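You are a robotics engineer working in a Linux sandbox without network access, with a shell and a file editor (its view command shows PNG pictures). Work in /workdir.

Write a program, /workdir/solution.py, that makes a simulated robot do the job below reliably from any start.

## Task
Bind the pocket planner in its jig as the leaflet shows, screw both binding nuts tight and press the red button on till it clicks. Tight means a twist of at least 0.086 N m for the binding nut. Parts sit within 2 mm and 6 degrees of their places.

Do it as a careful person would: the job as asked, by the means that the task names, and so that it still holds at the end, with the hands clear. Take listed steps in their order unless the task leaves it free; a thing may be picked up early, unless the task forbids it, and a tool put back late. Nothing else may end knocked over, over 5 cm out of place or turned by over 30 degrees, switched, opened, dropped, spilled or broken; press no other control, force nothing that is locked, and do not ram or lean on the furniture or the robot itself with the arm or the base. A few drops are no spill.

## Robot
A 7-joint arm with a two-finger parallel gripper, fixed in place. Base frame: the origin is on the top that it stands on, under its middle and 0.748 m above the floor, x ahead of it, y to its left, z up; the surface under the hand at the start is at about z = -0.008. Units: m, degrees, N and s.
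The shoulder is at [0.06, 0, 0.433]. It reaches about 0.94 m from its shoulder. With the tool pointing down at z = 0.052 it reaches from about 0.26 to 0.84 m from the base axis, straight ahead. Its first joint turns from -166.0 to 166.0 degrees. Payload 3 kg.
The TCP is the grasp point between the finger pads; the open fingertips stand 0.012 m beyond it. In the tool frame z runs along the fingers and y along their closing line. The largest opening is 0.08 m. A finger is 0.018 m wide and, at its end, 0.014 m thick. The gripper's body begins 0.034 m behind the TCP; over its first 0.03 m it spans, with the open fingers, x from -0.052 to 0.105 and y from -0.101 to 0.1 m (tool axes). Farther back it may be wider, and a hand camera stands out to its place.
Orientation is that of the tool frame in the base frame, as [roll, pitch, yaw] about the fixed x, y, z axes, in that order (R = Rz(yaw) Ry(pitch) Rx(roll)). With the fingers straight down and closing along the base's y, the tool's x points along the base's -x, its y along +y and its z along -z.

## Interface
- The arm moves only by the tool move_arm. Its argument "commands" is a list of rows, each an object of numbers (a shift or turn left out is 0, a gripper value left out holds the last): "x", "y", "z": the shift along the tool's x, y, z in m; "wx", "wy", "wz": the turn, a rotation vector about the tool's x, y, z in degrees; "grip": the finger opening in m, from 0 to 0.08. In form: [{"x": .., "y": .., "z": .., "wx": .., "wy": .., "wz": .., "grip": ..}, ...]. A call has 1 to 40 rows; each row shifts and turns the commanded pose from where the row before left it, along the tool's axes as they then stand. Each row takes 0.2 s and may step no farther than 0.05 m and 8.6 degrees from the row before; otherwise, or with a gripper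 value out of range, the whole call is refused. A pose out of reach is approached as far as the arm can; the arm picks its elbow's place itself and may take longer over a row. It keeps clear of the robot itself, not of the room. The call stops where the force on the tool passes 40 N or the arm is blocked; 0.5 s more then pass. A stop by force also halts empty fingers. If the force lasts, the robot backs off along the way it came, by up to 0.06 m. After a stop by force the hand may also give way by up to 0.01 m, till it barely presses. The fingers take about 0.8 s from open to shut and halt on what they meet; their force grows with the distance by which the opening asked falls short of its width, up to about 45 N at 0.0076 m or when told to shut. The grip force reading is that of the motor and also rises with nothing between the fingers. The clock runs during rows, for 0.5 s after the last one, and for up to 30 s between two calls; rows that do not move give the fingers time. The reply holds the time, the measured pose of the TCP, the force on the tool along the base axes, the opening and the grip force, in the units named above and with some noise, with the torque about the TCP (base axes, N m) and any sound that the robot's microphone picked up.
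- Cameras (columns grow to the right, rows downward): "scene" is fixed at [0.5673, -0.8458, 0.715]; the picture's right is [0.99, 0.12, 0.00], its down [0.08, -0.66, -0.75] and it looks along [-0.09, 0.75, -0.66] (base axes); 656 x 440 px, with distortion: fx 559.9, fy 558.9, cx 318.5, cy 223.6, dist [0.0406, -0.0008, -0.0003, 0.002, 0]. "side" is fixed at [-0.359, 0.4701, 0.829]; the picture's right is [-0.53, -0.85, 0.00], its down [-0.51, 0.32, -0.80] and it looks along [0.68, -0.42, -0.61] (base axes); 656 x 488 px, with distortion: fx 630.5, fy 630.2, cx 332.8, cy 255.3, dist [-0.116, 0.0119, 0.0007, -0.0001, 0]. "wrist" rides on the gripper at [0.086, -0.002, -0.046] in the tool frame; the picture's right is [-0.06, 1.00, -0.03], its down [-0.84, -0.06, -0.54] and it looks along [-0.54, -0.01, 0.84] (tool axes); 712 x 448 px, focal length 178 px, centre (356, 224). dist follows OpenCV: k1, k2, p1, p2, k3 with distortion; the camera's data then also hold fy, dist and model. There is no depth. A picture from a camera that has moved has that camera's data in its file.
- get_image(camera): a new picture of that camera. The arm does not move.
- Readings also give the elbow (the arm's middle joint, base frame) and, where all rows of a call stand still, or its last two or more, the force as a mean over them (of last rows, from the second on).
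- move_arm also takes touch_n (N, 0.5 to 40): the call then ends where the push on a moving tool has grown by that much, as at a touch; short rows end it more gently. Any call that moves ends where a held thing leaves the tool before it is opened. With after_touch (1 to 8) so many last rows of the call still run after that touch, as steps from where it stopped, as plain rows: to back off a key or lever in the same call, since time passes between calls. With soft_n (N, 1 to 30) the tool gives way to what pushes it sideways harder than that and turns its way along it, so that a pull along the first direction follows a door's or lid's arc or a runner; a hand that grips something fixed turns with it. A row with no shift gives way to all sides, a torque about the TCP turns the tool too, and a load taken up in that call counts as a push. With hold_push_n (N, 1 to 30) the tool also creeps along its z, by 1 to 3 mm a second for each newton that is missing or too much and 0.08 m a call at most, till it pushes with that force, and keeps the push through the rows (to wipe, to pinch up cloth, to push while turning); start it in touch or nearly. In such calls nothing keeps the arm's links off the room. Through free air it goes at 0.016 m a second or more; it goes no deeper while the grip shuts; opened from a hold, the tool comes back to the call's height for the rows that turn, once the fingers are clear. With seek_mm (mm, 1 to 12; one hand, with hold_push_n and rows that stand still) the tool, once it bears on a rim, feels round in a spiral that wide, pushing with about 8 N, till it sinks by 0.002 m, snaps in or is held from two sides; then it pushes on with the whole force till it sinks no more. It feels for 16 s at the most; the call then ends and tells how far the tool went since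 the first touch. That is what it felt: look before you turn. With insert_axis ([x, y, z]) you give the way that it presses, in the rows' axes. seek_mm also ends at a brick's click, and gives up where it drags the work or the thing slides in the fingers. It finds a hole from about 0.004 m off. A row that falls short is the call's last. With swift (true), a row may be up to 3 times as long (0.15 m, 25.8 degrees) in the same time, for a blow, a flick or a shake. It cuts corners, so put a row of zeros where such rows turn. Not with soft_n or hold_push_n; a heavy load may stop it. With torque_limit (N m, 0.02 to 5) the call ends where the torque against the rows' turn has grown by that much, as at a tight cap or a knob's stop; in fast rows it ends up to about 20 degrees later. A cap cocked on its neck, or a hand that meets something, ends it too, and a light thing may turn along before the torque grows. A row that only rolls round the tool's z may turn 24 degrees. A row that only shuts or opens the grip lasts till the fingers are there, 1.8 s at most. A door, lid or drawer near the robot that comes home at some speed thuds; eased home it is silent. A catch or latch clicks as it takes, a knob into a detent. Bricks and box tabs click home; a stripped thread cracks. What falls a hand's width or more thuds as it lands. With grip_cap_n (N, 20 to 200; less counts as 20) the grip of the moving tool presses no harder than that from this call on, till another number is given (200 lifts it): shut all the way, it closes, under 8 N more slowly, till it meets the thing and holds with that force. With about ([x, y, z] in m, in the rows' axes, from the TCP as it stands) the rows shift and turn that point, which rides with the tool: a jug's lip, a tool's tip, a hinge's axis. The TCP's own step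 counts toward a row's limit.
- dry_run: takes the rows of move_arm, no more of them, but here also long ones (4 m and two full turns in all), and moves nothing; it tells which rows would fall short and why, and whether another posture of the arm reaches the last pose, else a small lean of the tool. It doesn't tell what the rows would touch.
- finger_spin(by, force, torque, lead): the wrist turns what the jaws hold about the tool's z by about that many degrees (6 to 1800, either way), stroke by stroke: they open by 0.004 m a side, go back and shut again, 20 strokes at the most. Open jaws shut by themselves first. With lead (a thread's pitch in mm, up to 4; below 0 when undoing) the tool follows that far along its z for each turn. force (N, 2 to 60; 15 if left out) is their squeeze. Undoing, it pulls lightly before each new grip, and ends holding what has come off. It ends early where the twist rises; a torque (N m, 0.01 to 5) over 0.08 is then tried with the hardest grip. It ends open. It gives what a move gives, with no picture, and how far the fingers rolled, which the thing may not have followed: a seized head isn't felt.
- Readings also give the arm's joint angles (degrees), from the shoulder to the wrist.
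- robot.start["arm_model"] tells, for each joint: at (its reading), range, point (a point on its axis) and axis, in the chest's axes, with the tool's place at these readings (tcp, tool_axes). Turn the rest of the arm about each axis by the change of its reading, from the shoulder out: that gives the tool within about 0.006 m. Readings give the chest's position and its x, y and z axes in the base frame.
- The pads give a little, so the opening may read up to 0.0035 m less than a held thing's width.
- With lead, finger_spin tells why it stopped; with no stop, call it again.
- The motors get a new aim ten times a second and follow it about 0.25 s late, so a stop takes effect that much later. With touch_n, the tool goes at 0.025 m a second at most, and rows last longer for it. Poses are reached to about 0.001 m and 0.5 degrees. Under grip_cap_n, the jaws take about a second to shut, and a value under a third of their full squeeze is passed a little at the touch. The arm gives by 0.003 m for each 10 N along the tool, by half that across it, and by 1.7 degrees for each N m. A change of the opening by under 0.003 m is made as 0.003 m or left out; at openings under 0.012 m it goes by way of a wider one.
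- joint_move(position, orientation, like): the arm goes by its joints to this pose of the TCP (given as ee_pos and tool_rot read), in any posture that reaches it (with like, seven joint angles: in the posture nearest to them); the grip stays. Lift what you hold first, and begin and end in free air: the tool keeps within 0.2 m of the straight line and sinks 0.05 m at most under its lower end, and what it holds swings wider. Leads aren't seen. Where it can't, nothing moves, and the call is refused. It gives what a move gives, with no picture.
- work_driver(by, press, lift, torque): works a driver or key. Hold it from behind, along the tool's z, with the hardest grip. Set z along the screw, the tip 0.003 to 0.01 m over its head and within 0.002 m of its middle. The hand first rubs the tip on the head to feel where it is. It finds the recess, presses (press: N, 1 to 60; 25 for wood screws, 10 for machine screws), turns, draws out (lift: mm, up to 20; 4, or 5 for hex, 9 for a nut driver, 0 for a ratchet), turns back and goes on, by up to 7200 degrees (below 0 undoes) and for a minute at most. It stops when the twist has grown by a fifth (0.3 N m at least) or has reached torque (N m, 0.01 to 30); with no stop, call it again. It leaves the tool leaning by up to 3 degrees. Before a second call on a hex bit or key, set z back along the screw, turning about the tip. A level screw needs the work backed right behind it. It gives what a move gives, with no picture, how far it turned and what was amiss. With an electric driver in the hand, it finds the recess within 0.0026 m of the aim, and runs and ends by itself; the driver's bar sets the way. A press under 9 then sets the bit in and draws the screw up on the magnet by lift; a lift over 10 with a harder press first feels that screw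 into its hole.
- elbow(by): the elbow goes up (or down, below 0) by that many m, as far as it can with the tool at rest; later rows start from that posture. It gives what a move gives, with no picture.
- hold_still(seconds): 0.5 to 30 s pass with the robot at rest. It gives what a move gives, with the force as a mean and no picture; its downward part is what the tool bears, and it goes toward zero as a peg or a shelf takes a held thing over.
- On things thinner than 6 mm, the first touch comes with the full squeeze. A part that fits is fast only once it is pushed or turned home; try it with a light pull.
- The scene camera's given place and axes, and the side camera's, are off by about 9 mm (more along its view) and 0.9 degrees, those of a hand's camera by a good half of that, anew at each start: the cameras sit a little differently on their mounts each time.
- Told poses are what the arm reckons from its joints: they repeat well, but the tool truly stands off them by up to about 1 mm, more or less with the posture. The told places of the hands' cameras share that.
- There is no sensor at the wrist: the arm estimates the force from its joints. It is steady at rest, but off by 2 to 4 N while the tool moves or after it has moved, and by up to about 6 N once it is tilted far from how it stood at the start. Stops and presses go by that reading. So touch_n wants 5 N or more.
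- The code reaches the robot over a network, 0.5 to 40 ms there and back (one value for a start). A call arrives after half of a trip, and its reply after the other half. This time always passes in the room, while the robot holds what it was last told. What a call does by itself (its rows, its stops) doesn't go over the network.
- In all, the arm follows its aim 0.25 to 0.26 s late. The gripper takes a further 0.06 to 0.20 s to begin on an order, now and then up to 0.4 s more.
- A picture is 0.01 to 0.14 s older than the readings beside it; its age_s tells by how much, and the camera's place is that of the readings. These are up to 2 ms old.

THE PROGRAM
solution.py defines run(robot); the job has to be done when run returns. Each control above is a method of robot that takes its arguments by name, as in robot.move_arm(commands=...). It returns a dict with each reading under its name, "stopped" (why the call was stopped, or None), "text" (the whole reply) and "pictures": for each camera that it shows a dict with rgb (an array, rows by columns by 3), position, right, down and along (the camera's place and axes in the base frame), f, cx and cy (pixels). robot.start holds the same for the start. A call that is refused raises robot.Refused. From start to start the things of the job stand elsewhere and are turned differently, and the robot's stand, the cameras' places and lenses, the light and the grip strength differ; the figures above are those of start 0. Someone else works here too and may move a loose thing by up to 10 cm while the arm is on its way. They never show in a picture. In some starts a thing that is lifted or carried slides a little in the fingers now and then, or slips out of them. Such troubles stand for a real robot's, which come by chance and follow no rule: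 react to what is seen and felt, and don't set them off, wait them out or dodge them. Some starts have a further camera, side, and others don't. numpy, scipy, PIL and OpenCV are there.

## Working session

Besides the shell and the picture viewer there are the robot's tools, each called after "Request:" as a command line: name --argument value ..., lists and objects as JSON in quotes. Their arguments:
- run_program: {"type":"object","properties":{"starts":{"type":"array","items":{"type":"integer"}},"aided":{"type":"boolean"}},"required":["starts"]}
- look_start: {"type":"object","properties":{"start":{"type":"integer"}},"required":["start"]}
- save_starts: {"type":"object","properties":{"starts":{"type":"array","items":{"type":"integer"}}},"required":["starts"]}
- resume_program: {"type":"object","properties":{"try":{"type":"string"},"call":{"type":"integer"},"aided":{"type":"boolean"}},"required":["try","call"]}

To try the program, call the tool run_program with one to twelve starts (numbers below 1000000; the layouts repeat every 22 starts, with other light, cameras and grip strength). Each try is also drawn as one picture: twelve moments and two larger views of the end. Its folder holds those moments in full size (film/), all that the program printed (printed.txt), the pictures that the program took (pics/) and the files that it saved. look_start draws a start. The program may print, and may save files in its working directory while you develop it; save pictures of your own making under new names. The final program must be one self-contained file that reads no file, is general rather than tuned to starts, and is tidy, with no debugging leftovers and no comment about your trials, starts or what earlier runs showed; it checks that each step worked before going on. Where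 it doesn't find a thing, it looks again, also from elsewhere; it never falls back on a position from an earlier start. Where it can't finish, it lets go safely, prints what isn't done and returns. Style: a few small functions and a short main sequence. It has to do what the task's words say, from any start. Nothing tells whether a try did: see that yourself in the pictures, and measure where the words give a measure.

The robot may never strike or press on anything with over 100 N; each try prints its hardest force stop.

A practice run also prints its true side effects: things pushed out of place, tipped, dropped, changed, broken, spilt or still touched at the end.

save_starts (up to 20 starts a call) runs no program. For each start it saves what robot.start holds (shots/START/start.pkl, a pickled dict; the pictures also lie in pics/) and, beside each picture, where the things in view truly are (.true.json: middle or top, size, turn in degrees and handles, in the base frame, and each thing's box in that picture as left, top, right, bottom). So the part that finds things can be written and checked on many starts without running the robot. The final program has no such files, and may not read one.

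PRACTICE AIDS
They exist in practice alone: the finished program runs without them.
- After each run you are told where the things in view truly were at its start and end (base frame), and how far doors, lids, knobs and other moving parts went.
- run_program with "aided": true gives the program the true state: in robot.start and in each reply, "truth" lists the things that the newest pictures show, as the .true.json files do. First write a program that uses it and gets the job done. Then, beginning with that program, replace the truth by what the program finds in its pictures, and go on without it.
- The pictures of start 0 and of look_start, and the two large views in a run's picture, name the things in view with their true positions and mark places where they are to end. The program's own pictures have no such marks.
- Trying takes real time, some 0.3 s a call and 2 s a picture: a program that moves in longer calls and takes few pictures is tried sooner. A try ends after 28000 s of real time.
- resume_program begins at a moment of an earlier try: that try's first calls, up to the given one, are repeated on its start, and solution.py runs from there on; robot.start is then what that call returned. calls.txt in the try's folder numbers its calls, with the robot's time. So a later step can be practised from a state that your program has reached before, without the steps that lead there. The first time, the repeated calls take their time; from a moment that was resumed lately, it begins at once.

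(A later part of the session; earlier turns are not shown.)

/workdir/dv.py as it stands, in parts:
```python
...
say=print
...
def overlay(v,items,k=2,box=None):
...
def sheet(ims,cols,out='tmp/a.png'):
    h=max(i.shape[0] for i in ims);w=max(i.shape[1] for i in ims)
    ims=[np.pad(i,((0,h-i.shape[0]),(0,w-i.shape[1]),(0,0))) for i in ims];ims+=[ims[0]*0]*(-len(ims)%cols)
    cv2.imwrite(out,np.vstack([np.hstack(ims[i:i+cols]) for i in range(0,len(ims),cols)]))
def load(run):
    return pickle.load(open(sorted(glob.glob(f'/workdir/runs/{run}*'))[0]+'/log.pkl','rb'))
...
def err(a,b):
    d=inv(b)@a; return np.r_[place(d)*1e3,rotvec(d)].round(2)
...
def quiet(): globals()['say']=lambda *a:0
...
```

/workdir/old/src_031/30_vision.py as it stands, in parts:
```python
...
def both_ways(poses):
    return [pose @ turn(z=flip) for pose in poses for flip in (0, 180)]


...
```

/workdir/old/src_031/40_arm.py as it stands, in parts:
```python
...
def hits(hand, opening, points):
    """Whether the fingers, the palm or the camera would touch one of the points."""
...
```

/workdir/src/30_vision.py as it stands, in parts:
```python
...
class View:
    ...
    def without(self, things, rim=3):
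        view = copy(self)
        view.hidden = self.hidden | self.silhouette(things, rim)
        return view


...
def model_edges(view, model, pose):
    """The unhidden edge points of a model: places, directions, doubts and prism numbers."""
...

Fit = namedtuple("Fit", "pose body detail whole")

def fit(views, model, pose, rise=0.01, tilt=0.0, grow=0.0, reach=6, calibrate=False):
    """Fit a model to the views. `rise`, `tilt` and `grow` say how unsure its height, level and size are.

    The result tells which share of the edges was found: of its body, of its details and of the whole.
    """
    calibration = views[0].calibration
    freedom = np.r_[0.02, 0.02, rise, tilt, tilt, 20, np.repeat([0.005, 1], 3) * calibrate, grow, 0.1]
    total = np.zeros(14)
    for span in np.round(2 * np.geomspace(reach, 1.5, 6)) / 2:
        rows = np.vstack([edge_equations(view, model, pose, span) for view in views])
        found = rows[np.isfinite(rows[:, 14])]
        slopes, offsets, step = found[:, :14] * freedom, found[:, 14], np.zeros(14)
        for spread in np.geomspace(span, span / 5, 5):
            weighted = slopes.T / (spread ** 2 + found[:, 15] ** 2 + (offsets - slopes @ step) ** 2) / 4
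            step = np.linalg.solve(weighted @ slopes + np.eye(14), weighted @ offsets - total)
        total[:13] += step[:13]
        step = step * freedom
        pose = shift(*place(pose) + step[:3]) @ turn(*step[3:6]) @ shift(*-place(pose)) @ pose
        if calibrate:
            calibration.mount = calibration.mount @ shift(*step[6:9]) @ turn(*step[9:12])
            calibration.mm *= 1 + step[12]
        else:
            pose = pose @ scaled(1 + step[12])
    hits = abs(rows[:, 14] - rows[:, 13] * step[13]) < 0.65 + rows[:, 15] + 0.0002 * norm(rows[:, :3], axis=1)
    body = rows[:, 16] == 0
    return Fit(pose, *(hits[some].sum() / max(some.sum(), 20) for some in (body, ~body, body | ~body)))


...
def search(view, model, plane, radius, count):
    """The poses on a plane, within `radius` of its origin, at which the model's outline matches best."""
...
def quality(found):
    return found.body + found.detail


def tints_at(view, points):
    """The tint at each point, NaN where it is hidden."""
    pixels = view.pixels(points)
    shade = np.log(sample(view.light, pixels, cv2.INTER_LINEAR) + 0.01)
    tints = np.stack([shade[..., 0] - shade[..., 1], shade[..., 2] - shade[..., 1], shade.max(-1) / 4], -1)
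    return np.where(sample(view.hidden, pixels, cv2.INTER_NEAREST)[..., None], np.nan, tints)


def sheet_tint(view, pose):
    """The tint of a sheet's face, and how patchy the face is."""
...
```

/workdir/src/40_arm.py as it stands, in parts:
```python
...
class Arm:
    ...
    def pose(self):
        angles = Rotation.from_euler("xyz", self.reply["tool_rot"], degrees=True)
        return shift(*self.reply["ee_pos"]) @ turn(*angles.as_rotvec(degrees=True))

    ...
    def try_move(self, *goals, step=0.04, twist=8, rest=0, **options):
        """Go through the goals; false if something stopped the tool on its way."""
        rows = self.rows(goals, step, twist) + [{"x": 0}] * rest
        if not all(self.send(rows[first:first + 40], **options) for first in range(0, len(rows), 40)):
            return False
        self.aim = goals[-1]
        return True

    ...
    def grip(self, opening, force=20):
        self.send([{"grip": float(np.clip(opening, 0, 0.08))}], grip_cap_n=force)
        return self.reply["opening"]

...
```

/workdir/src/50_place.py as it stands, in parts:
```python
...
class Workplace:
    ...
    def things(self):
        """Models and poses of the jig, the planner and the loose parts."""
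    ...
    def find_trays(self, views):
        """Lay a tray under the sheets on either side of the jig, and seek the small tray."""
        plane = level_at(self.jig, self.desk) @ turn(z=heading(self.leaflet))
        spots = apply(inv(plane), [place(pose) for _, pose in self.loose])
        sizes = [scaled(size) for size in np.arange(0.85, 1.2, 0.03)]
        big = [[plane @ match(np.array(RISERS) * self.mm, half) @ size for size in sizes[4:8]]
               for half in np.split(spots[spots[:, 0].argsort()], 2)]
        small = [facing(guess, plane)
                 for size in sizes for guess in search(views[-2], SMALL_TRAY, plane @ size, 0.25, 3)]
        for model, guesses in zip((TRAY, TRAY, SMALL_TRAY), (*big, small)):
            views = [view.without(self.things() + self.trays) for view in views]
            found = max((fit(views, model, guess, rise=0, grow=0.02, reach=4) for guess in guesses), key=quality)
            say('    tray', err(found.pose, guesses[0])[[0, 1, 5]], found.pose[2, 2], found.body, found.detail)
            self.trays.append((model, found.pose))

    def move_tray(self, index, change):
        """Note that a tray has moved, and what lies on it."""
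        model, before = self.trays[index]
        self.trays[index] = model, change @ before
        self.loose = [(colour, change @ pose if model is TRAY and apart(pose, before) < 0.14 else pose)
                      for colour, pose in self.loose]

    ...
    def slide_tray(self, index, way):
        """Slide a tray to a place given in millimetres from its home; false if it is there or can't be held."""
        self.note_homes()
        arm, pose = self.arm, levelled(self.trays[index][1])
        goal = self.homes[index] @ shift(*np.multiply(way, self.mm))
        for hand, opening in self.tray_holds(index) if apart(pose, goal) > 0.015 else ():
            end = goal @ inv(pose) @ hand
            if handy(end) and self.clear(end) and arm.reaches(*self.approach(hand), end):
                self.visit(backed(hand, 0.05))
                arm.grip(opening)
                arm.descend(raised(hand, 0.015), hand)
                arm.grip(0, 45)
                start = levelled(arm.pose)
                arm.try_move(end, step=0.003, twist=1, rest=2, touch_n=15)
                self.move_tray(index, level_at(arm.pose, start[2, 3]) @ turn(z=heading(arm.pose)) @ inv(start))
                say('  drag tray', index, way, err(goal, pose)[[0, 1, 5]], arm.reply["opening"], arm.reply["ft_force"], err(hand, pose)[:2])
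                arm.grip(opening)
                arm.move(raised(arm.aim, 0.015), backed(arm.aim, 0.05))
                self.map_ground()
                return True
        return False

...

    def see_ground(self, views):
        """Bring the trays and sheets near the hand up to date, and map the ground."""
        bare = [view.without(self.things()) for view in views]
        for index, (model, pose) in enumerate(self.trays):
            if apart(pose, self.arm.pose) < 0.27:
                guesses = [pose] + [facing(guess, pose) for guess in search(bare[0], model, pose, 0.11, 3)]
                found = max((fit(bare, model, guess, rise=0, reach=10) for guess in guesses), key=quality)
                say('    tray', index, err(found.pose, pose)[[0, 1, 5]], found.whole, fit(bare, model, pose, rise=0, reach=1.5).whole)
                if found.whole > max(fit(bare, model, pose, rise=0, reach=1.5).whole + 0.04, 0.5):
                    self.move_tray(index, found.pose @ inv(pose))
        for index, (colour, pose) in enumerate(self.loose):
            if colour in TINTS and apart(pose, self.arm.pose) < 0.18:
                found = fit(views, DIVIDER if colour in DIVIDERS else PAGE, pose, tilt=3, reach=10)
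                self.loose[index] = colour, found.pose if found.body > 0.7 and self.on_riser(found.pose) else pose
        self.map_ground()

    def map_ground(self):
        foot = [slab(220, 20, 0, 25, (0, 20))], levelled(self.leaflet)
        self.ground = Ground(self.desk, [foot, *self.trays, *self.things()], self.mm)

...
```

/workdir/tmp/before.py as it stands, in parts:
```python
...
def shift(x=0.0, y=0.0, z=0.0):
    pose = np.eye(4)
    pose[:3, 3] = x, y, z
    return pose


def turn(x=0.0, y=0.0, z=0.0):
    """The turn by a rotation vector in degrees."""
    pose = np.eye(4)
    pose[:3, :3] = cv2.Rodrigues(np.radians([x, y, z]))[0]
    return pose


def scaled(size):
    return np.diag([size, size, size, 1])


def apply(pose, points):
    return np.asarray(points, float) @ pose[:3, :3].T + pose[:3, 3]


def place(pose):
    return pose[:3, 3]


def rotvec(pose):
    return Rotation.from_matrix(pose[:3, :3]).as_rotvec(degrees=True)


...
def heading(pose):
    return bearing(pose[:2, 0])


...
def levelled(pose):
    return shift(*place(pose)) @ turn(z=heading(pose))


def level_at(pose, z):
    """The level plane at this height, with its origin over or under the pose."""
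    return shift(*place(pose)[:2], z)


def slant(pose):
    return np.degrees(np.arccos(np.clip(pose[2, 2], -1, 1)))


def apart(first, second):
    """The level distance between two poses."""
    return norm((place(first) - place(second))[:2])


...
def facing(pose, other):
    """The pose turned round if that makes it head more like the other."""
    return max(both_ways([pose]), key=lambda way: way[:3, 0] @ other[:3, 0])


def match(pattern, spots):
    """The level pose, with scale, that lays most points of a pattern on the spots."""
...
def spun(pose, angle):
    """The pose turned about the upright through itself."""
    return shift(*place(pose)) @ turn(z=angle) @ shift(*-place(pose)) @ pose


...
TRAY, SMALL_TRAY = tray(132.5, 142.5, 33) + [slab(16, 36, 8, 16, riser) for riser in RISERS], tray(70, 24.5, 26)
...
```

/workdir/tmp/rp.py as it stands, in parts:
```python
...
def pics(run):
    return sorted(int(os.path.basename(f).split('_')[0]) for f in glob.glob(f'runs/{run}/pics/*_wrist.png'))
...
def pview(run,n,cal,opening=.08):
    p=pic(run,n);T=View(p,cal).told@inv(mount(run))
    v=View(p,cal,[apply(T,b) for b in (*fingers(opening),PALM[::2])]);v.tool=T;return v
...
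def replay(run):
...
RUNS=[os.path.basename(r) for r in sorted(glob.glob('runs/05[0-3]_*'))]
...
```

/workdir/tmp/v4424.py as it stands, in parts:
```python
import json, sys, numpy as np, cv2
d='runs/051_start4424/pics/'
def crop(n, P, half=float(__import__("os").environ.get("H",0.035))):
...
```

```bash
cd /workdir && export PYTHONPATH=$PYTHONPATH:.:tmp OMP_NUM_THREADS=1 && cat > tmp/rp2.py <<'E'
from rp import *
quiet();ims=[]
for run in RUNS[int(sys.argv[1])::2]:
    w,V,N=replay(run);w.find_trays(V);big=w.trays[:2]
    pickle.dump([p for _,p in w.trays],open(f'tmp/T_{run}.pkl','wb'))
    plane = level_at(w.jig, w.desk) @ turn(z=heading(w.leaflet))
    small=[facing(g,plane) for s in np.arange(.85,1.2,.03) for g in search(V[-2],SMALL_TRAY,plane@scaled(s),.25,3)]
    B=[v.without(w.things()+big) for v in V]
    R=[]
    for g in small:
        f=fit(B,SMALL_TRAY,g,rise=0,grow=.02,reach=4);n=sum(len(model_edges(v,SMALL_TRAY,f.pose)[0]) for v in B)
        e=err(levelled(f.pose),plane);R.append((abs(e[0])<90 and -230<e[1]<-100,quality(f),n,f.whole,e[[0,1,5]].round(),f))
    s=''
    for t in True,False:
        r=max([r for r in R if r[0]==t],key=lambda r:r[1],default=None)
        if r: s+=' | %.2f n%d w%.2f %s %.2f'%(r[1],r[2],r[3],r[4],r[5].pose[2,2])
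        if r and t and run=='051_start4424':
            sheet([overlay(v,[(SMALL_TRAY,r[5].pose)],k=3 if i>5 else 2,box=(420,420)) for i,v in enumerate(B)],3)
    print(int(run.split('start')[1])%22,run[-4:],sum(r[0] for r in R),s,flush=True)
E
(python3 tmp/rp2.py 0 > tmp/o0 2>&1 & python3 tmp/rp2.py 1 > tmp/o1 2>&1; wait); cat tmp/o0 tmp/o1 | sort -n
```

```text
0 4422 9  | 1.61 n1774 w0.80 [  24. -200.   12.] 1.04 | 0.70 n58 w0.40 [160.  -6. -75.] 1.00
1 4423 8  | 1.28 n2051 w0.62 [ -13. -174.    2.] 1.01 | 0.95 n214 w0.49 [-172.   51.   90.] 0.93
2 4424 8  | 1.36 n1942 w0.64 [ -13. -182.  -28.] 0.96 | 1.39 n53 w0.81 [-199.   14.   75.] 0.85
2 4424 8  | 1.38 n1910 w0.65 [ -13. -182.  -28.] 0.96 | 1.44 n52 w0.83 [-201.   14.   75.] 0.85
3 4425 9  | 1.47 n2175 w0.72 [   0. -151.    1.] 0.97 | 0.96 n120 w0.40 [-203.   79.   87.] 1.04
4 4426 6  | 1.62 n1877 w0.79 [   7. -171.   -4.] 0.90 | 0.78 n151 w0.31 [-144.   28.  -81.] 1.15
5 4427 6  | 1.58 n1785 w0.79 [ -13. -171.    2.] 0.91 | 0.94 n106 w0.35 [35. -2. 80.] 1.14
6 4428 4  | 1.67 n2101 w0.86 [  -9. -131.    6.] 1.07 | 0.96 n109 w0.28 [29. -1. 85.] 1.18
7 4429 7  | 1.77 n2695 w0.88 [  -4. -151.    5.] 0.97 | 0.91 n172 w0.27 [ 14.  53. -18.] 0.87
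8 4430 9  | 1.30 n1819 w0.62 [  21. -189.   18.] 1.05 | 0.90 n342 w0.20 [ 0. 60.  0.] 0.88
8 t206 9  | 1.45 n1677 w0.69 [  19. -188.   18.] 1.05 | 0.64 n254 w0.21 [ 2. 58. -2.] 0.88
9 t207 5  | 1.68 n2182 w0.85 [  -1. -133.   -2.] 1.05 | 0.87 n74 w0.34 [-4. 53.  8.] 0.88
9 t229 8  | 1.74 n2115 w0.88 [   1. -133.   -1.] 1.05 | 0.86 n52 w0.39 [-6. 52. 10.] 0.87
10 t208 9  | 1.49 n1999 w0.73 [  28. -174.    5.] 0.89 | 1.25 n40 w0.65 [  5. -56.   2.] 0.88
11 t209 8  | 1.58 n1927 w0.78 [  -8. -170.   30.] 0.94 | 1.44 n91 w0.73 [-180.   22.  -84.] 0.96
12 t210 9  | 1.59 n2164 w0.77 [  15. -142.    0.] 0.98 | 0.80 n550 w0.21 [-10.  63.  13.] 0.87
13 t211 7  | 1.73 n2260 w0.86 [  -8. -147.    1.] 1.11 | 0.91 n50 w0.42 [  5. -55.  -4.] 0.84
14 4436 4  | 1.60 n2659 w0.82 [  -8. -140.    6.] 1.16 | 0.87 n249 w0.42 [-171.   77.  -92.] 1.05
14 t212 5  | 1.44 n2609 w0.74 [  -9. -139.    5.] 1.16 | 0.93 n246 w0.45 [-170.   78.  -93.] 1.05
15 t213 9  | 1.48 n1836 w0.72 [   6. -191.    2.] 0.90 | 1.16 n44 w0.60 [  7. -57.   4.] 0.88
16 t214 7  | 1.67 n2041 w0.81 [  17. -139.    2.] 1.04 | 1.02 n45 w0.50 [ 10. -58.   8.] 0.87
17 t215 10  | 1.77 n2094 w0.90 [  -9. -123.  -10.] 0.98 | 0.96 n449 w0.28 [ 14.  59. -13.] 0.89
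18 t216 6  | 1.39 n2089 w0.69 [  34. -160.    1.] 1.02 | 0.59 n125 w0.27 [  0. -55.  -8.] 0.91
19 t217 10  | 1.47 n1825 w0.72 [ -17. -165.   -1.] 0.98 | 0.76 n357 w0.29 [-198.   32.  -89.] 1.03
20 4420 7  | 1.66 n2102 w0.85 [  28. -142.   -2.] 1.03 | 1.05 n60 w0.44 [ 2. 19. 87.] 0.94
21 4421 7  | 1.81 n2112 w0.90 [ -67. -118.  -12.] 0.89 | 0.99 n553 w0.16 [-33.   6.  84.] 1.18
```

View /workdir/tmp/a.png

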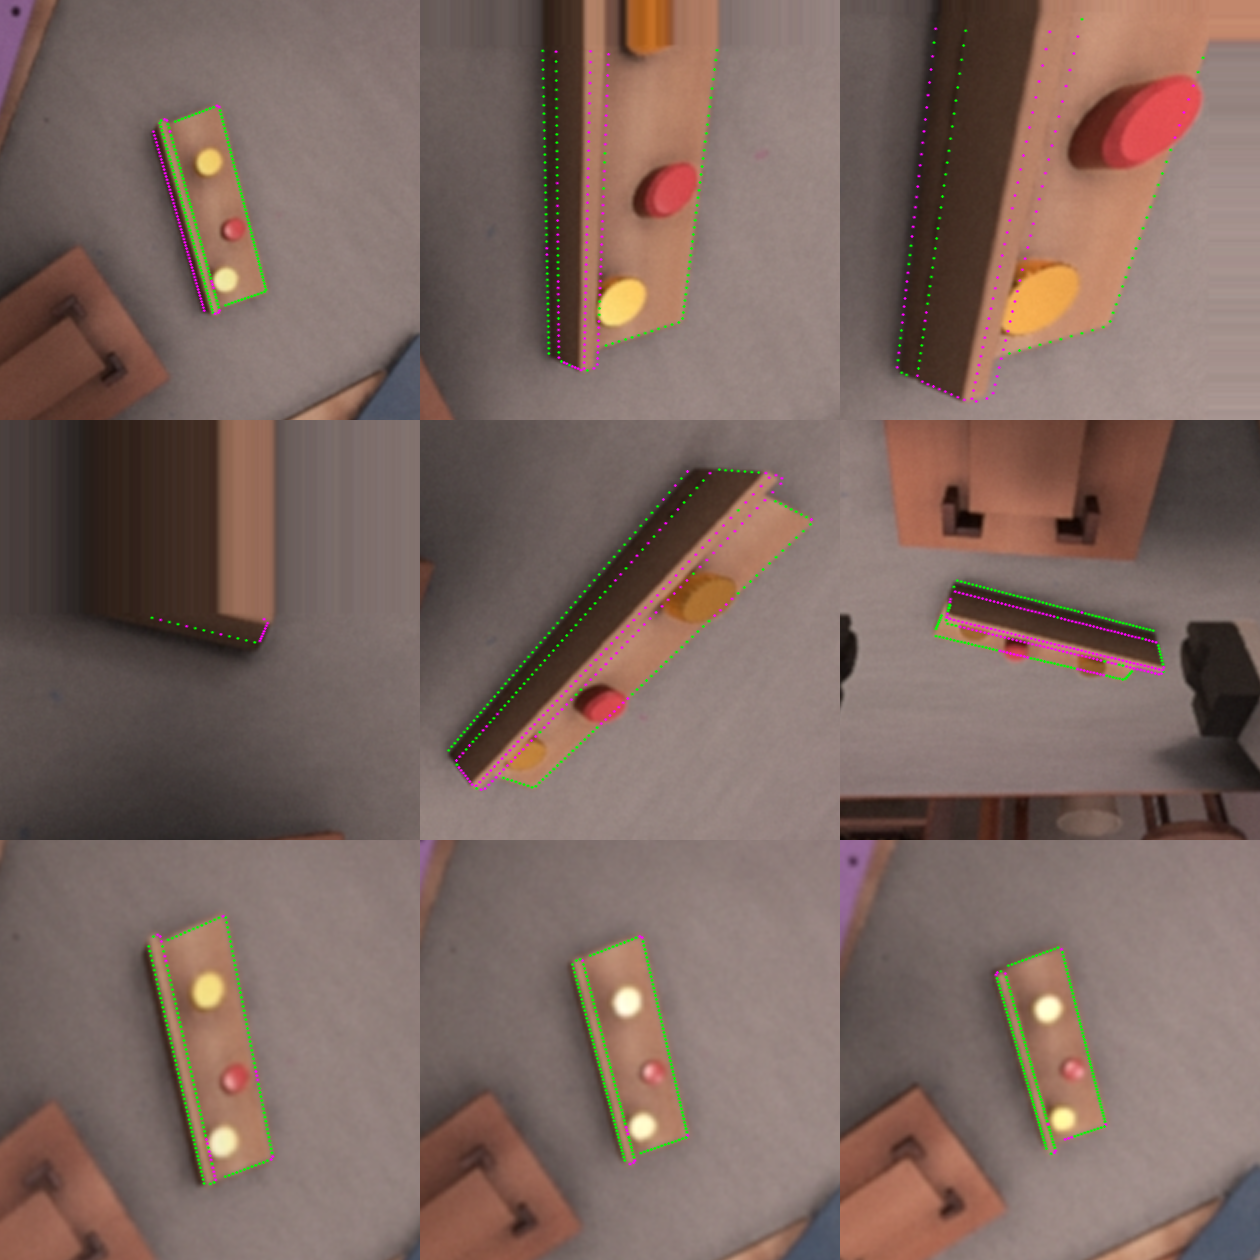

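```bash
cd /workdir && cat > tmp/jumps.py <<'E'
import glob,re,numpy as np
n=0
for f in sorted(glob.glob('runs/04[0-9]*/log.txt')):
    for l in open(f):
        m=re.match(r'\[(\d+)\] +tray (\d) \[(.*)\] (\S+) (\S+)',l)
        if m:
            n+=1
            e=np.array(m[3].split(),float);a,b=float(m[4]),float(m[5])
            if np.hypot(*e[:2])>14 or abs(e[2])>8:
                if a>max(b+.04,.5)-.05: print(f[5:-8],m[1],'tray',m[2],e.round(),a,b,'ACC' if a>max(b+.04,.5) else '')
        elif 'drag tray' in l: print('    ',f[5:-8],l[:48].strip())
print(n)
E
python3 tmp/jumps.py | tail -70; grep -n "Fit(" src/*; grep -n "\*found\b\|\*fit(" src/*
```

```text
040_start143 206 tray 2 [  0. -17.  -0.] 0.9373 0.1812 ACC
     040_start143 [206]   drag tray 2 (0, 0) [ 0.2  15.99] left [-
     041_start128 [119]   drag tray 0 (-40, 0) [-41.46   0.     0.
     041_start128 [138]   drag tray 1 (40, 0) [41.46  0.   -0.  ]
     041_start128 [157]   drag tray 1 (70, 0) [30.34 -1.29  0.64]
     041_start128 [176]   drag tray 2 (0, -35) [  0.   -36.28   0.
     041_start128 [195]   drag tray 0 (0, 0) [41.48 -0.22  0.3 ] 0
     041_start128 [207]   drag tray 1 (0, 0) [-72.19  -0.91   0.54
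     041_start128 [219]   drag tray 2 (0, 0) [-0.79 35.84  0.1 ] 0
     041_start129 [121]   drag tray 0 (-40, 0) [-39.2   0.   -0. ]
     041_start129 [142]   drag tray 1 (40, 0) [39.2  0.  -0. ] 0.0
     041_start129 [163]   drag tray 1 (70, 0) [30.46 -0.38 -0.3 ]
     041_start129 [184]   drag tray 2 (0, -35) [  0.  -34.3   0. ]
     041_start129 [205]   drag tray 0 (0, 0) [38.88 -0.11  0.3 ] 0
     041_start129 [217]   drag tray 1 (0, 0) [-67.24   0.28  -0.3
     041_start129 [229]   drag tray 2 (0, 0) [-0.17 34.9  -0.  ] 0
041_start143 42 tray 2 [ 43. 105. -53.] 0.6 0.0 ACC
041_start143 108 tray 2 [ 58. -98.  53.] 0.913 0.2048 ACC
     041_start143 [118]   drag tray 0 (-40, 0) [-40.73   0.     0.
     041_start143 [139]   drag tray 1 (40, 0) [40.73 -0.   -0.  ]
     041_start143 [160]   drag tray 1 (70, 0) [30.97  0.    0.1 ]
     041_start143 [181]   drag tray 2 (0, -35) [  0.   -35.64   0.
     041_start143 [204]   drag tray 0 (0, 0) [41.11 -0.09  0.1 ] 0
     041_start143 [216]   drag tray 1 (0, 0) [-71.18  -0.5    0.
     041_start143 [228]   drag tray 2 (0, 0) [-0.02 35.68  0.  ] 0
042_start144 232 tray 2 [94. 23.  4.] 0.6491 0.0 ACC
042_start144 317 tray 2 [-98. -16.  -4.] 0.921 0.141 ACC
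042_start144 345 tray 2 [98. 15.  6.] 0.5294 0.0 ACC
042_start144 642 tray 2 [-99.  -9.  -6.] 0.8382 0.2057 ACC
     042_start144 [707]   drag tray 2 (0, 0) [92.75 18.17  6.41] 0
042_start144 720 tray 1 [57. 12.  6.] 0.7095 0.1801 ACC
042_start145 282 tray 1 [-1. 24. -0.] 0.5084 0.4672 ACC
042_start145 320 tray 1 [  3. -26.   0.] 0.5567 0.4016 ACC
042_start145 349 tray 2 [ 73.  15. -88.] 0.6198 0.1 ACC
042_start148 503 tray 2 [ 76. 108.  84.] 0.4815 0.0 
042_start151 249 tray 2 [68. 96. 91.] 0.5056 0.0 ACC
042_start151 440 tray 2 [-100.   70.   90.] 0.4989 0.3443 
042_start151 562 tray 2 [-100.   69.   90.] 0.55 0.2794 ACC
043_start145 281 tray 2 [79. 13.  2.] 0.6047 0.0 ACC
043_start145 309 tray 2 [ 41. 109.  91.] 0.5155 0.2941 ACC
043_start145 693 tray 2 [-91.  93. -79.] 0.691 0.5336 ACC
043_start145 753 tray 2 [-38.   0.   0.] 0.8876 0.5893 ACC
043_start165 42 tray 2 [ 53. 110. -43.] 0.5577 0.0 ACC
043_start165 297 tray 2 [  36. -117.   43.] 0.8963 0.4643 ACC
043_start167 251 tray 2 [80. 18.  2.] 0.4706 0.0 
043_start180 379 tray 2 [112.  66.   8.] 0.5915 0.0 ACC
     043_start180 [436]   drag tray 2 (0, 0) [-107.84  -44.24   -8
043_start180 472 tray 2 [ 43. 107.   8.] 0.4857 0.0 
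043_start180 752 tray 2 [-15. -25. -12.] 0.4925 0.2083 
043_start180 825 tray 2 [-15. -28. -11.] 0.8198 0.06601 ACC
047_start186 380 tray 2 [94. 46. -7.] 0.4815 0.0 
047_start187 40 tray 2 [ 54. 108. -47.] 0.76 0.0 ACC
047_start187 211 tray 2 [  47. -102.   46.] 0.7419 0.4167 ACC
047_start188 246 tray 2 [94. 23.  4.] 0.5811 0.0 ACC
047_start188 545 tray 2 [ 42. -15.  90.] 0.5759 0.05917 ACC
047_start188 571 tray 2 [-24.  -0.  -0.] 0.4652 0.4524 
     047_start188 [612]   drag tray 2 (0, 0) [ 15.29  40.95 -90.5
047_start188 692 tray 2 [-96. -15.  -5.] 0.9184 0.1057 ACC
047_start189 244 tray 2 [80. 20.  2.] 0.4789 0.0 
     047_start191 [110]   drag tray 0 (np.float64(-40.0), 0) [-41.
     047_start191 [173]   drag tray 0 (np.float64(-70.0), 0) [-30.
     047_start191 [248]   drag tray 0 (0, 0) [72.24 -0.15 -0.2 ] 0
047_start192 371 tray 2 [ 78. 108.  85.] 0.4702 0.0 
048_start123 275 tray 2 [80. 19.  2.] 0.56 0.0 ACC
048_start123 305 tray 2 [ 39. 105.  90.] 0.4873 0.1538 
048_start123 569 tray 2 [-81. -17.  -2.] 0.7574 0.1178 ACC
049_start195 285 tray 2 [69. 84. 91.] 0.4889 0.0 
049_start202 425 tray 2 [45. 91.  9.] 0.5238 0.0 ACC
049_start202 539 tray 2 [-56. -84.  -7.] 0.9114 0.1478 ACC
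1484
src/30_vision.py:169:    return Fit(pose, *(hits[some].sum() / max(some.sum(), 20) for some in (body, ~body, body | ~body)))
```

```bash
cd /workdir && export PYTHONPATH=$PYTHONPATH:.:tmp OMP_NUM_THREADS=1 && python3 - <<'E'
p='src/30_vision.py';s=open(p).read()
s=s.replace('"pose body detail whole")','"pose body detail whole support")')
s=s.replace('''    The result tells which share of the edges was found: of its body, of its details and of the whole.
''','''    The result tells which share of the edges was found: of its body, of its details and of the whole.
    Its support is the number of edge points that were found, less the number of those that were missed.
''')
s=s.replace('''    return Fit(pose, *(hits[some].sum() / max(some.sum(), 20) for some in (body, ~body, body | ~body)))''','''    shares = [hits[some].sum() / max(some.sum(), 20) for some in (body, ~body, body | ~body)]
    return Fit(pose, *shares, hits.sum() - (~hits).sum())''')
open(p,'w').write(s)
E
cat > tmp/rp3.py <<'E'
from rp import *
quiet();D=[];rng=np.random.default_rng(int(sys.argv[1]))
for run in [r for r in RUNS if r[:3]!='052'][int(sys.argv[1])::2]:
    w,V,N=replay(run);T=pickle.load(open(f'tmp/T_{run}.pkl','rb'))
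    if '4424' in run:
        plane = level_at(w.jig, w.desk) @ turn(z=heading(w.leaflet))
        T[2]=fit(V,SMALL_TRAY,plane@shift(-.013,-.182)@turn(z=-28)@scaled(.96),rise=0,grow=.02,reach=4).pose
    w.trays=list(zip((TRAY,TRAY,SMALL_TRAY),T));loose=w.loose;seen=[]
    for n in [n for n in pics(run) if n>N[-1]]:
        v=pview(run,n,w.arm.calibration);t=v.tool
        if not(abs(t[2,1])<.02 and abs(180-slant(t)-12)<1 and .085<t[2,3]<.25) or any(apart(t,o)<.02 and abs(heading(t)-heading(o))<10 for o in seen): continue
        seen.append(t)
        w.loose=[(c,p) for c,p in loose if (q:=sheet_tint(v,p))[1]==np.inf or norm(q[0]-w.tints[c])<.45]
        for i,(model,pose) in enumerate(w.trays):
            if apart(pose,t)<.27:
                bare=[v.without(w.things()+w.trays[:i]+w.trays[i+1:])]
                a=rng.uniform(0,6.3);d=rng.choice([.01,.03,.06,.09])
                for prior in pose,shift(d*np.cos(a),d*np.sin(a))@spun(pose,rng.uniform(-10,10)):
                    G=[prior]+[facing(g,prior) for g in search(bare[0],model,prior,.11,3)]
                    F=[fit(bare,model,prior,rise=0,reach=1.5)]+[fit(bare,model,g,rise=0,reach=10) for g in G]
                    D.append((run,n,i,pose,prior,[tuple(f) for f in F]))
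    pickle.dump(D,open(f'tmp/track{sys.argv[1]}.pkl','wb'));print(run,len(D),flush=True)
E
(timeout 570 python3 tmp/rp3.py 0 > tmp/o0 2>&1 & timeout 570 python3 tmp/rp3.py 1 > tmp/o1 2>&1; wait); tail -n2 tmp/o0 tmp/o1
```

```text
==> tmp/o0 <==
051_start4430 750
053_start229 802

==> tmp/o1 <==
051_start4429 640
051_start4436 702
```

```bash
cd /workdir && export PYTHONPATH=$PYTHONPATH:.:tmp OMP_NUM_THREADS=1 && cat > tmp/rp4.py <<'E'
from rp import *
D=sum((pickle.load(open(f'tmp/track{i}.pkl','rb')) for i in (0,1)),[])
D=[(*d[:5],[Fit(*f) for f in d[5]]) for d in D]
def old(prior,F):
    f=max(F[1:],key=quality);return f if f.whole>max(F[0].whole+.04,.5) else None
def mk(near,far,rot=180,lo=0):
    def rule(prior,F):
        C=[f for f in F[1:] if norm(rotvec(inv(levelled(prior))@levelled(f.pose)))<rot] or F[:1]
        f=max(C,key=lambda f:f.support-far*(apart(f.pose,prior)>.012))
        return f if f.support-far*(apart(f.pose,prior)>.012)>max(F[0].support+near,lo) else None
    return rule
def off(a,b): return apart(a,b)+.001*norm(rotvec(inv(levelled(a))@levelled(b)))
for name,rule in [('old',old)]+[(a,mk(*a)) for a in ((20,0),(20,30),(20,60),(20,100),(20,30,30),(20,60,30),(40,60,30))]:
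    s=''
    for small in 0,1:
        E=[(off(d[4],d[3]),off((rule(d[4],d[5]) or Fit(d[4],0,0,0,0)).pose,d[3])) for d in D if (d[2]==2)==small];E=np.array(E);st=E[:,0]<1e-6
        s+=' | still %d: >5 %d >15 %d; moved %d: ok %d worse %d'%(st.sum(),(E[st,1]>.005).sum(),(E[st,1]>.015).sum(),(~st).sum(),(E[~st,1]<.008).sum(),((E[:,1]>.015)&(abs(E[:,1]-E[:,0])>.012))[~st].sum())
    print(name,s)
rule=mk(20,30)
for d in D:
    f=rule(d[4],d[5])
    if f and off(d[4],d[3])<1e-6 and off(f.pose,d[3])>.012: print(d[:3],err(levelled(f.pose),levelled(d[3]))[[0,1,5]].round(),f.support,round(f.whole,2),d[5][0].support)
E
python3 tmp/rp4.py | head -50
```

```text
old  | still 457: >5 30 >15 17; moved 457: ok 295 worse 34 | still 295: >5 4 >15 1; moved 295: ok 209 worse 12
(20, 0)  | still 457: >5 33 >15 17; moved 457: ok 298 worse 33 | still 295: >5 0 >15 0; moved 295: ok 206 worse 18
(20, 30)  | still 457: >5 32 >15 16; moved 457: ok 291 worse 25 | still 295: >5 0 >15 0; moved 295: ok 201 worse 7
(20, 60)  | still 457: >5 25 >15 9; moved 457: ok 286 worse 18 | still 295: >5 0 >15 0; moved 295: ok 186 worse 2
(20, 100)  | still 457: >5 24 >15 8; moved 457: ok 274 worse 13 | still 295: >5 0 >15 0; moved 295: ok 177 worse 0
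(20, 30, 30)  | still 457: >5 32 >15 16; moved 457: ok 291 worse 16 | still 295: >5 0 >15 0; moved 295: ok 201 worse 3
(20, 60, 30)  | still 457: >5 25 >15 9; moved 457: ok 286 worse 11 | still 295: >5 0 >15 0; moved 295: ok 186 worse 2
(40, 60, 30)  | still 457: >5 23 >15 9; moved 457: ok 286 worse 11 | still 295: >5 0 >15 0; moved 295: ok 185 worse 2
('050_start206', 369, 1) [38.  0.  1.] 89 0.54 -472
('050_start206', 555, 1) [67.  0.  0.] 286 0.61 -594
('050_start206', 754, 1) [42. -0. -0.] 709 0.79 -292
('050_start206', 779, 1) [43. -1. -0.] 536 0.76 -431
('050_start206', 806, 1) [44. -1. -0.] 226 0.63 -304
('050_start210', 249, 1) [38. -2.  1.] 54 0.53 -374
('050_start210', 278, 1) [38. -0.  1.] 161 0.59 -178
('050_start212', 157, 0) [-28.  -3.   1.] 47 0.55 -192
('050_start212', 208, 0) [-34.  13.   1.] 48 0.54 -107
('050_start212', 370, 1) [34.  3.  1.] 140 0.56 -350
('050_start212', 395, 1) [35.  2.  1.] 43 0.52 -321
('050_start212', 397, 1) [34.  2.  1.] 54 0.52 -436
('051_start4425', 267, 0) [-37.  -1.   1.] 54 0.53 -204
('051_start4425', 285, 0) [-66.  -1.   1.] 150 0.61 -268
('051_start4425', 607, 1) [70.  1.  1.] 213 0.6 -293
('051_start4425', 686, 1) [72.  0.  0.] 59 0.56 -181
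```

```bash
cd /workdir && export PYTHONPATH=$PYTHONPATH:.:tmp && tail -42 runs/051_start4424/calls.txt | awk '{printf "%s:%s:%s ", $1, $2, substr($4,1,1)}'; echo; grep -h "drag tray 2" runs/04[1-9]*/log.txt | cut -c1-110; cat > tmp/v2.py <<'E'
from rp import *
run='051_start4424';w,V,N=replay(run);c=w.arm.calibration
ims=[crop(pview(run,n,c),(.383,.166,.008),k=7,w=56) for n in (1943,1964,1967)]
v=pview(run,1986,c);print(180-slant(v.tool),place(v.tool),heading(v.tool));ims.append(crop(v,apply(v.tool,(0,0,.012)),k=4,w=98))
ims.append(crop(pview(run,1995,c),(.477,.057,.069),k=5,w=78))
sheet(ims,3)
E
python3 tmp/v2.py
```

```text
1882:3253.5:m 1883:3254.7:m 1884:3256.0:m 1885:3257.3:m 1886:3258.9:m 1887:3261.7:j 1888:3263.0:m 1889:3264.4:m 1890:3264.4:g 1891:3265.9:m 1892:3267.3:m 1893:3267.3:g 1894:3271.1:d 1895:3271.1:d 1896:3272.4:m 1897:3274.7:j 1898:3276.2:m 1899:3277.7:m 1900:3281.1:m 1901:3282.4:m 1902:3289.8:m 1903:3290.9:m 1904:3292.5:m 1905:3295.2:m 1906:3296.8:m 1907:3298.1:m 1908:3298.1:d 1909:3299.9:m 1910:3301.4:j 1911:3302.8:m 1912:3302.8:g 1913:3304.2:m 1914:3305.9:m 1915:3310.5:m 1916:3311.9:m 1917:3312.8:m 1918:3313.9:m 1919:3315.1:m 1920:3316.6:m 1921:3316.7:g 1922:3317.4:m 1923:3318.8:m 
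[176]   drag tray 2 (0, -35) [  0.   -36.28   0.  ] 0.0053 [0.3, 0.5, 0.7] [ 0.   23.29]
[219]   drag tray 2 (0, 0) [-0.79 35.84  0.1 ] 0.0053 [-0.4, 0.3, 1.0] [-0.   23.29]
[184]   drag tray 2 (0, -35) [  0.  -34.3   0. ] 0.0049 [0.0, 0.6, 0.0] [ 0.   21.06]
[229]   drag tray 2 (0, 0) [-0.17 34.9  -0.  ] 0.0049 [-0.1, 1.6, -0.8] [ 0.   21.06]
[181]   drag tray 2 (0, -35) [  0.   -35.64   0.  ] 0.0049 [2.9, -0.3, -1.2] [-28.61  20.98]
[228]   drag tray 2 (0, 0) [-0.02 35.68  0.  ] 0.0049 [-0.5, -0.2, -0.8] [-55.31  20.98]
[707]   drag tray 2 (0, 0) [92.75 18.17  6.41] 0.0051 [-2.2, 0.6, 0.3] [ 0.   21.82]
[436]   drag tray 2 (0, 0) [-107.84  -44.24   -8.01] 0 [1.8, 1.4, -0.2] [ 0.   20.26]
[612]   drag tray 2 (0, 0) [ 15.29  40.95 -90.5 ] 0 [1.8, 1.0, -1.0] [ 0.   21.88]
19.941064544219444 [0.461 0.069 0.105] 131.22174466934865
```

View /workdir/tmp/a.png

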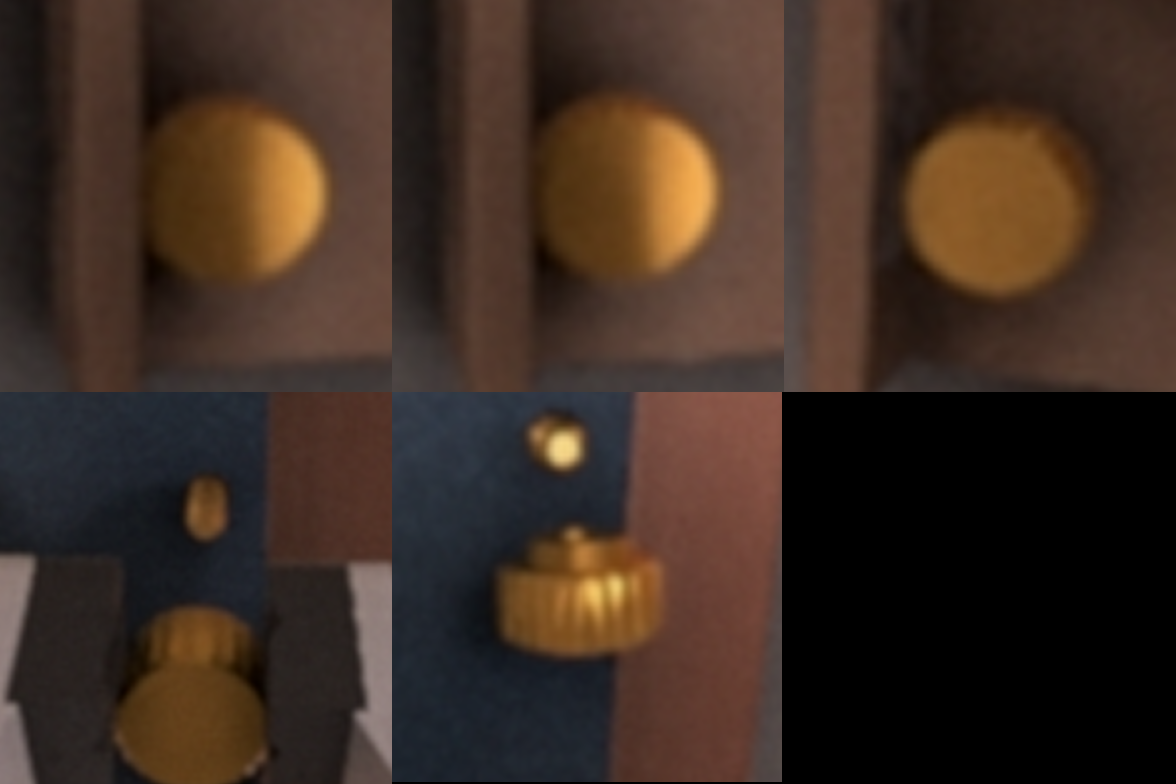

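```bash
cd /workdir && export PYTHONPATH=$PYTHONPATH:.:tmp OMP_NUM_THREADS=1 && python3 - <<'E'
p='src/50_place.py';s=open(p).read()
def rep(a,b):
    global s
    assert s.count(a)==1,a
    s=s.replace(a,b)
rep('''rise=0, grow=0.02, reach=4) for guess in guesses), key=quality)''','''rise=0, grow=0.02, reach=4) for guess in guesses), key=support)''')
rep('''    def see_ground(self, views):
        """Bring the trays and sheets near the hand up to date, and map the ground."""
        bare = [view.without(self.things()) for view in views]
        for index, (model, pose) in enumerate(self.trays):
            if apart(pose, self.arm.pose) < 0.27:
                guesses = [pose] + [facing(guess, pose) for guess in search(bare[0], model, pose, 0.11, 3)]
                found = max((fit(bare, model, guess, rise=0, reach=10) for guess in guesses), key=quality)
                say('    tray', index, err(found.pose, pose)[[0, 1, 5]], found.whole, fit(bare, model, pose, rise=0, reach=1.5).whole)
                if found.whole > max(fit(bare, model, pose, rise=0, reach=1.5).whole + 0.04, 0.5):
                    self.move_tray(index, found.pose @ inv(pose))
''','''    def see_tray(self, views, index):
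        """Bring a tray's pose up to date from some views. A wide move needs better proof."""
        def merit(found):
            return found.support - 60 * (apart(found.pose, pose) > 0.012)

        model, pose = self.trays[index]
        views = [view.without(self.things() + self.trays[:index] + self.trays[index + 1:]) for view in views]
        guesses = [guess for guess in both_ways(search(views[0], model, pose, 0.11, 3))
                   if abs(heading(inv(pose) @ guess)) < 30]
        found = max((fit(views, model, guess, rise=0, reach=10) for guess in [pose, *guesses]), key=merit)
        say('    tray', index, err(found.pose, pose)[[0, 1, 5]], merit(found), fit(views, model, pose, rise=0, reach=1.5).support)
        if merit(found) > max(fit(views, model, pose, rise=0, reach=1.5).support + 20, 0):
            self.move_tray(index, found.pose @ inv(pose))

    def see_ground(self, views):
        """Bring the trays and sheets near the hand up to date, and map the ground."""
        for index, (_, pose) in enumerate(self.trays):
            if apart(pose, self.arm.pose) < 0.27:
                self.see_tray(views, index)
''')
rep('''                arm.grip(0, 45)
                start = levelled(arm.pose)
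                arm.try_move(end, step=0.003, twist=1, rest=2, touch_n=15)
                self.move_tray(index, level_at(arm.pose, start[2, 3]) @ turn(z=heading(arm.pose)) @ inv(start))
''','''                if caught := arm.grip(0, 45) > 0.0015:
                    start = levelled(arm.pose)
                    arm.try_move(end, step=0.003, twist=1, rest=2, touch_n=15)
                    self.move_tray(index, level_at(arm.pose, start[2, 3]) @ turn(z=heading(arm.pose)) @ inv(start))
''')
rep('''                self.map_ground()
                return True
''','''                self.map_ground()
                return caught
''')
open(p,'w').write(s)
p='src/30_vision.py';s=open(p).read()
rep('''def tints_at(''','''def support(found):
    return found.support


def tints_at(''')
open(p,'w').write(s)
E
cat > tmp/rp5.py <<'E'
from rp import *
quiet()
for run in RUNS[int(sys.argv[1])::2]:
    w,V,N=replay(run);T=pickle.load(open(f'tmp/T_{run}.pkl','rb'));w.find_trays(V)
    d=[np.r_[err(levelled(p),levelled(q))[[0,1,5]],100*(p[2,2]-q[2,2])].round() for (_,p),q in zip(w.trays,T)]
    print(run,*(d if abs(np.array(d)).max()>2 else ['same']))
E
(python3 tmp/rp5.py 0 > tmp/o0 2>&1 & python3 tmp/rp5.py 1 > tmp/o1 2>&1; wait); cat tmp/o0 tmp/o1 | grep -vc same;  cat tmp/o0 tmp/o1 | grep -v same
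python3 - <<'E'
import glob,re
R={'n':[],'b':[]}
for f in sorted(glob.glob('runs/04[0-9]*/log.txt')):
    part=None;last=None
    for l in open(f):
        if '== ' in l:
            if last and last[2:]: R[last[0]].append((last[1],'again' if not last[3] else 'ok'))
            part='n' if 'nut' in l else 'b' if 'button' in l else None;last=None
        elif ' mount ' in l and part: last=[part,float(l.split()[2])]
        elif ' sits ' in l and last and len(last)==2: last+=[1,False]
        elif (' proud ' in l or ' press ' in l) and last and len(last)>2: last[3]=True
    if last and last[2:]: R[last[0]].append((last[1],'again' if not last[3] else 'ok'))
for k in R: print(k,len(R[k]),[r for r in sorted(R[k]) if r[0]>1.2][:10],[r for r in R[k] if r[1]!='ok'])
E
```

```text
2
051_start4424 [0. 0. 0. 0.] [-0.  0.  0.  0.] [-139. -233. -102.   11.]
052_start4424 [ 0.  0. -0.  0.] [-0.  0. -0.  0.] [-141. -230. -103.   11.]
n 100 [(1.229, 'ok'), (1.358, 'ok'), (1.366, 'ok'), (1.443, 'ok'), (1.505, 'ok'), (1.527, 'again'), (1.738, 'again'), (2.306, 'ok'), (2.43, 'ok'), (2.502, 'ok')] [(1.738, 'again'), (-4.195, 'again'), (1.527, 'again'), (9.128, 'again')]
b 50 [(1.435, 'ok'), (1.504, 'ok'), (1.526, 'ok'), (1.664, 'ok'), (1.696, 'ok'), (1.708, 'ok'), (1.731, 'ok'), (1.748, 'ok'), (1.763, 'ok'), (1.768, 'ok')] [(0.9345, 'again'), (-0.6652, 'again')]
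```

```bash
cd /workdir && for v in 1.229 1.358 1.366 1.443 1.505 1.527 1.738; do f=$(grep -l " mount $v " runs/04*/log.txt | head -1); echo "## $f"; grep -E " mount | proud | sits |== (bind|butt)| hangs " $f | awk '{ if ($2=="mount"||$2=="proud"||$2=="hangs") printf "%s %.1f; ", $2,$3; else if ($2=="==") printf "| %s: ", $3; }'; echo; done
```

```text
## runs/042_start144/log.txt
| binding: mount 3.9; proud 5.2; proud 0.6; | binding: mount -1.1; mount 1.7; | binding: mount 1.2; proud 5.1; proud 0.5; | button: mount 2.2; 
## runs/043_start177/log.txt
| binding: mount 0.7; mount 4.2; proud 4.8; proud 0.4; | binding: mount 1.4; proud 4.7; proud 0.2; | button: mount 1.9; 
## runs/047_start188/log.txt
| binding: mount 1.4; proud 5.0; proud 0.4; | binding: mount 0.4; mount 4.1; proud 5.2; proud 0.4; | button: mount 1.8; 
## runs/043_start167/log.txt
| binding: mount 3.5; proud 5.4; proud 0.1; | binding: mount -1.2; mount 1.0; mount 1.4; proud 5.1; proud 0.0; | button: mount 1.9; 
## runs/042_start148/log.txt
| binding: mount 0.8; mount 1.5; proud 4.6; proud 0.1; | binding: mount 4.0; proud 4.7; proud -0.0; | button: mount 2.5; 
## runs/047_start183/log.txt
| binding: mount -0.1; mount 0.2; mount 0.1; mount -4.7; mount -4.3; mount -4.3; mount -4.8; mount -4.9; mount -5.0; mount -4.4; mount -4.3; mount -4.2; | binding: mount 0.7; mount 1.1; mount 1.5; | binding: mount 9.1; | binding: | binding: | binding: 
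## runs/042_start144/log.txt
| binding: mount 3.9; proud 5.2; proud 0.6; | binding: mount -1.1; mount 1.7; | binding: mount 1.2; proud 5.1; proud 0.5; | button: mount 2.2; 
```

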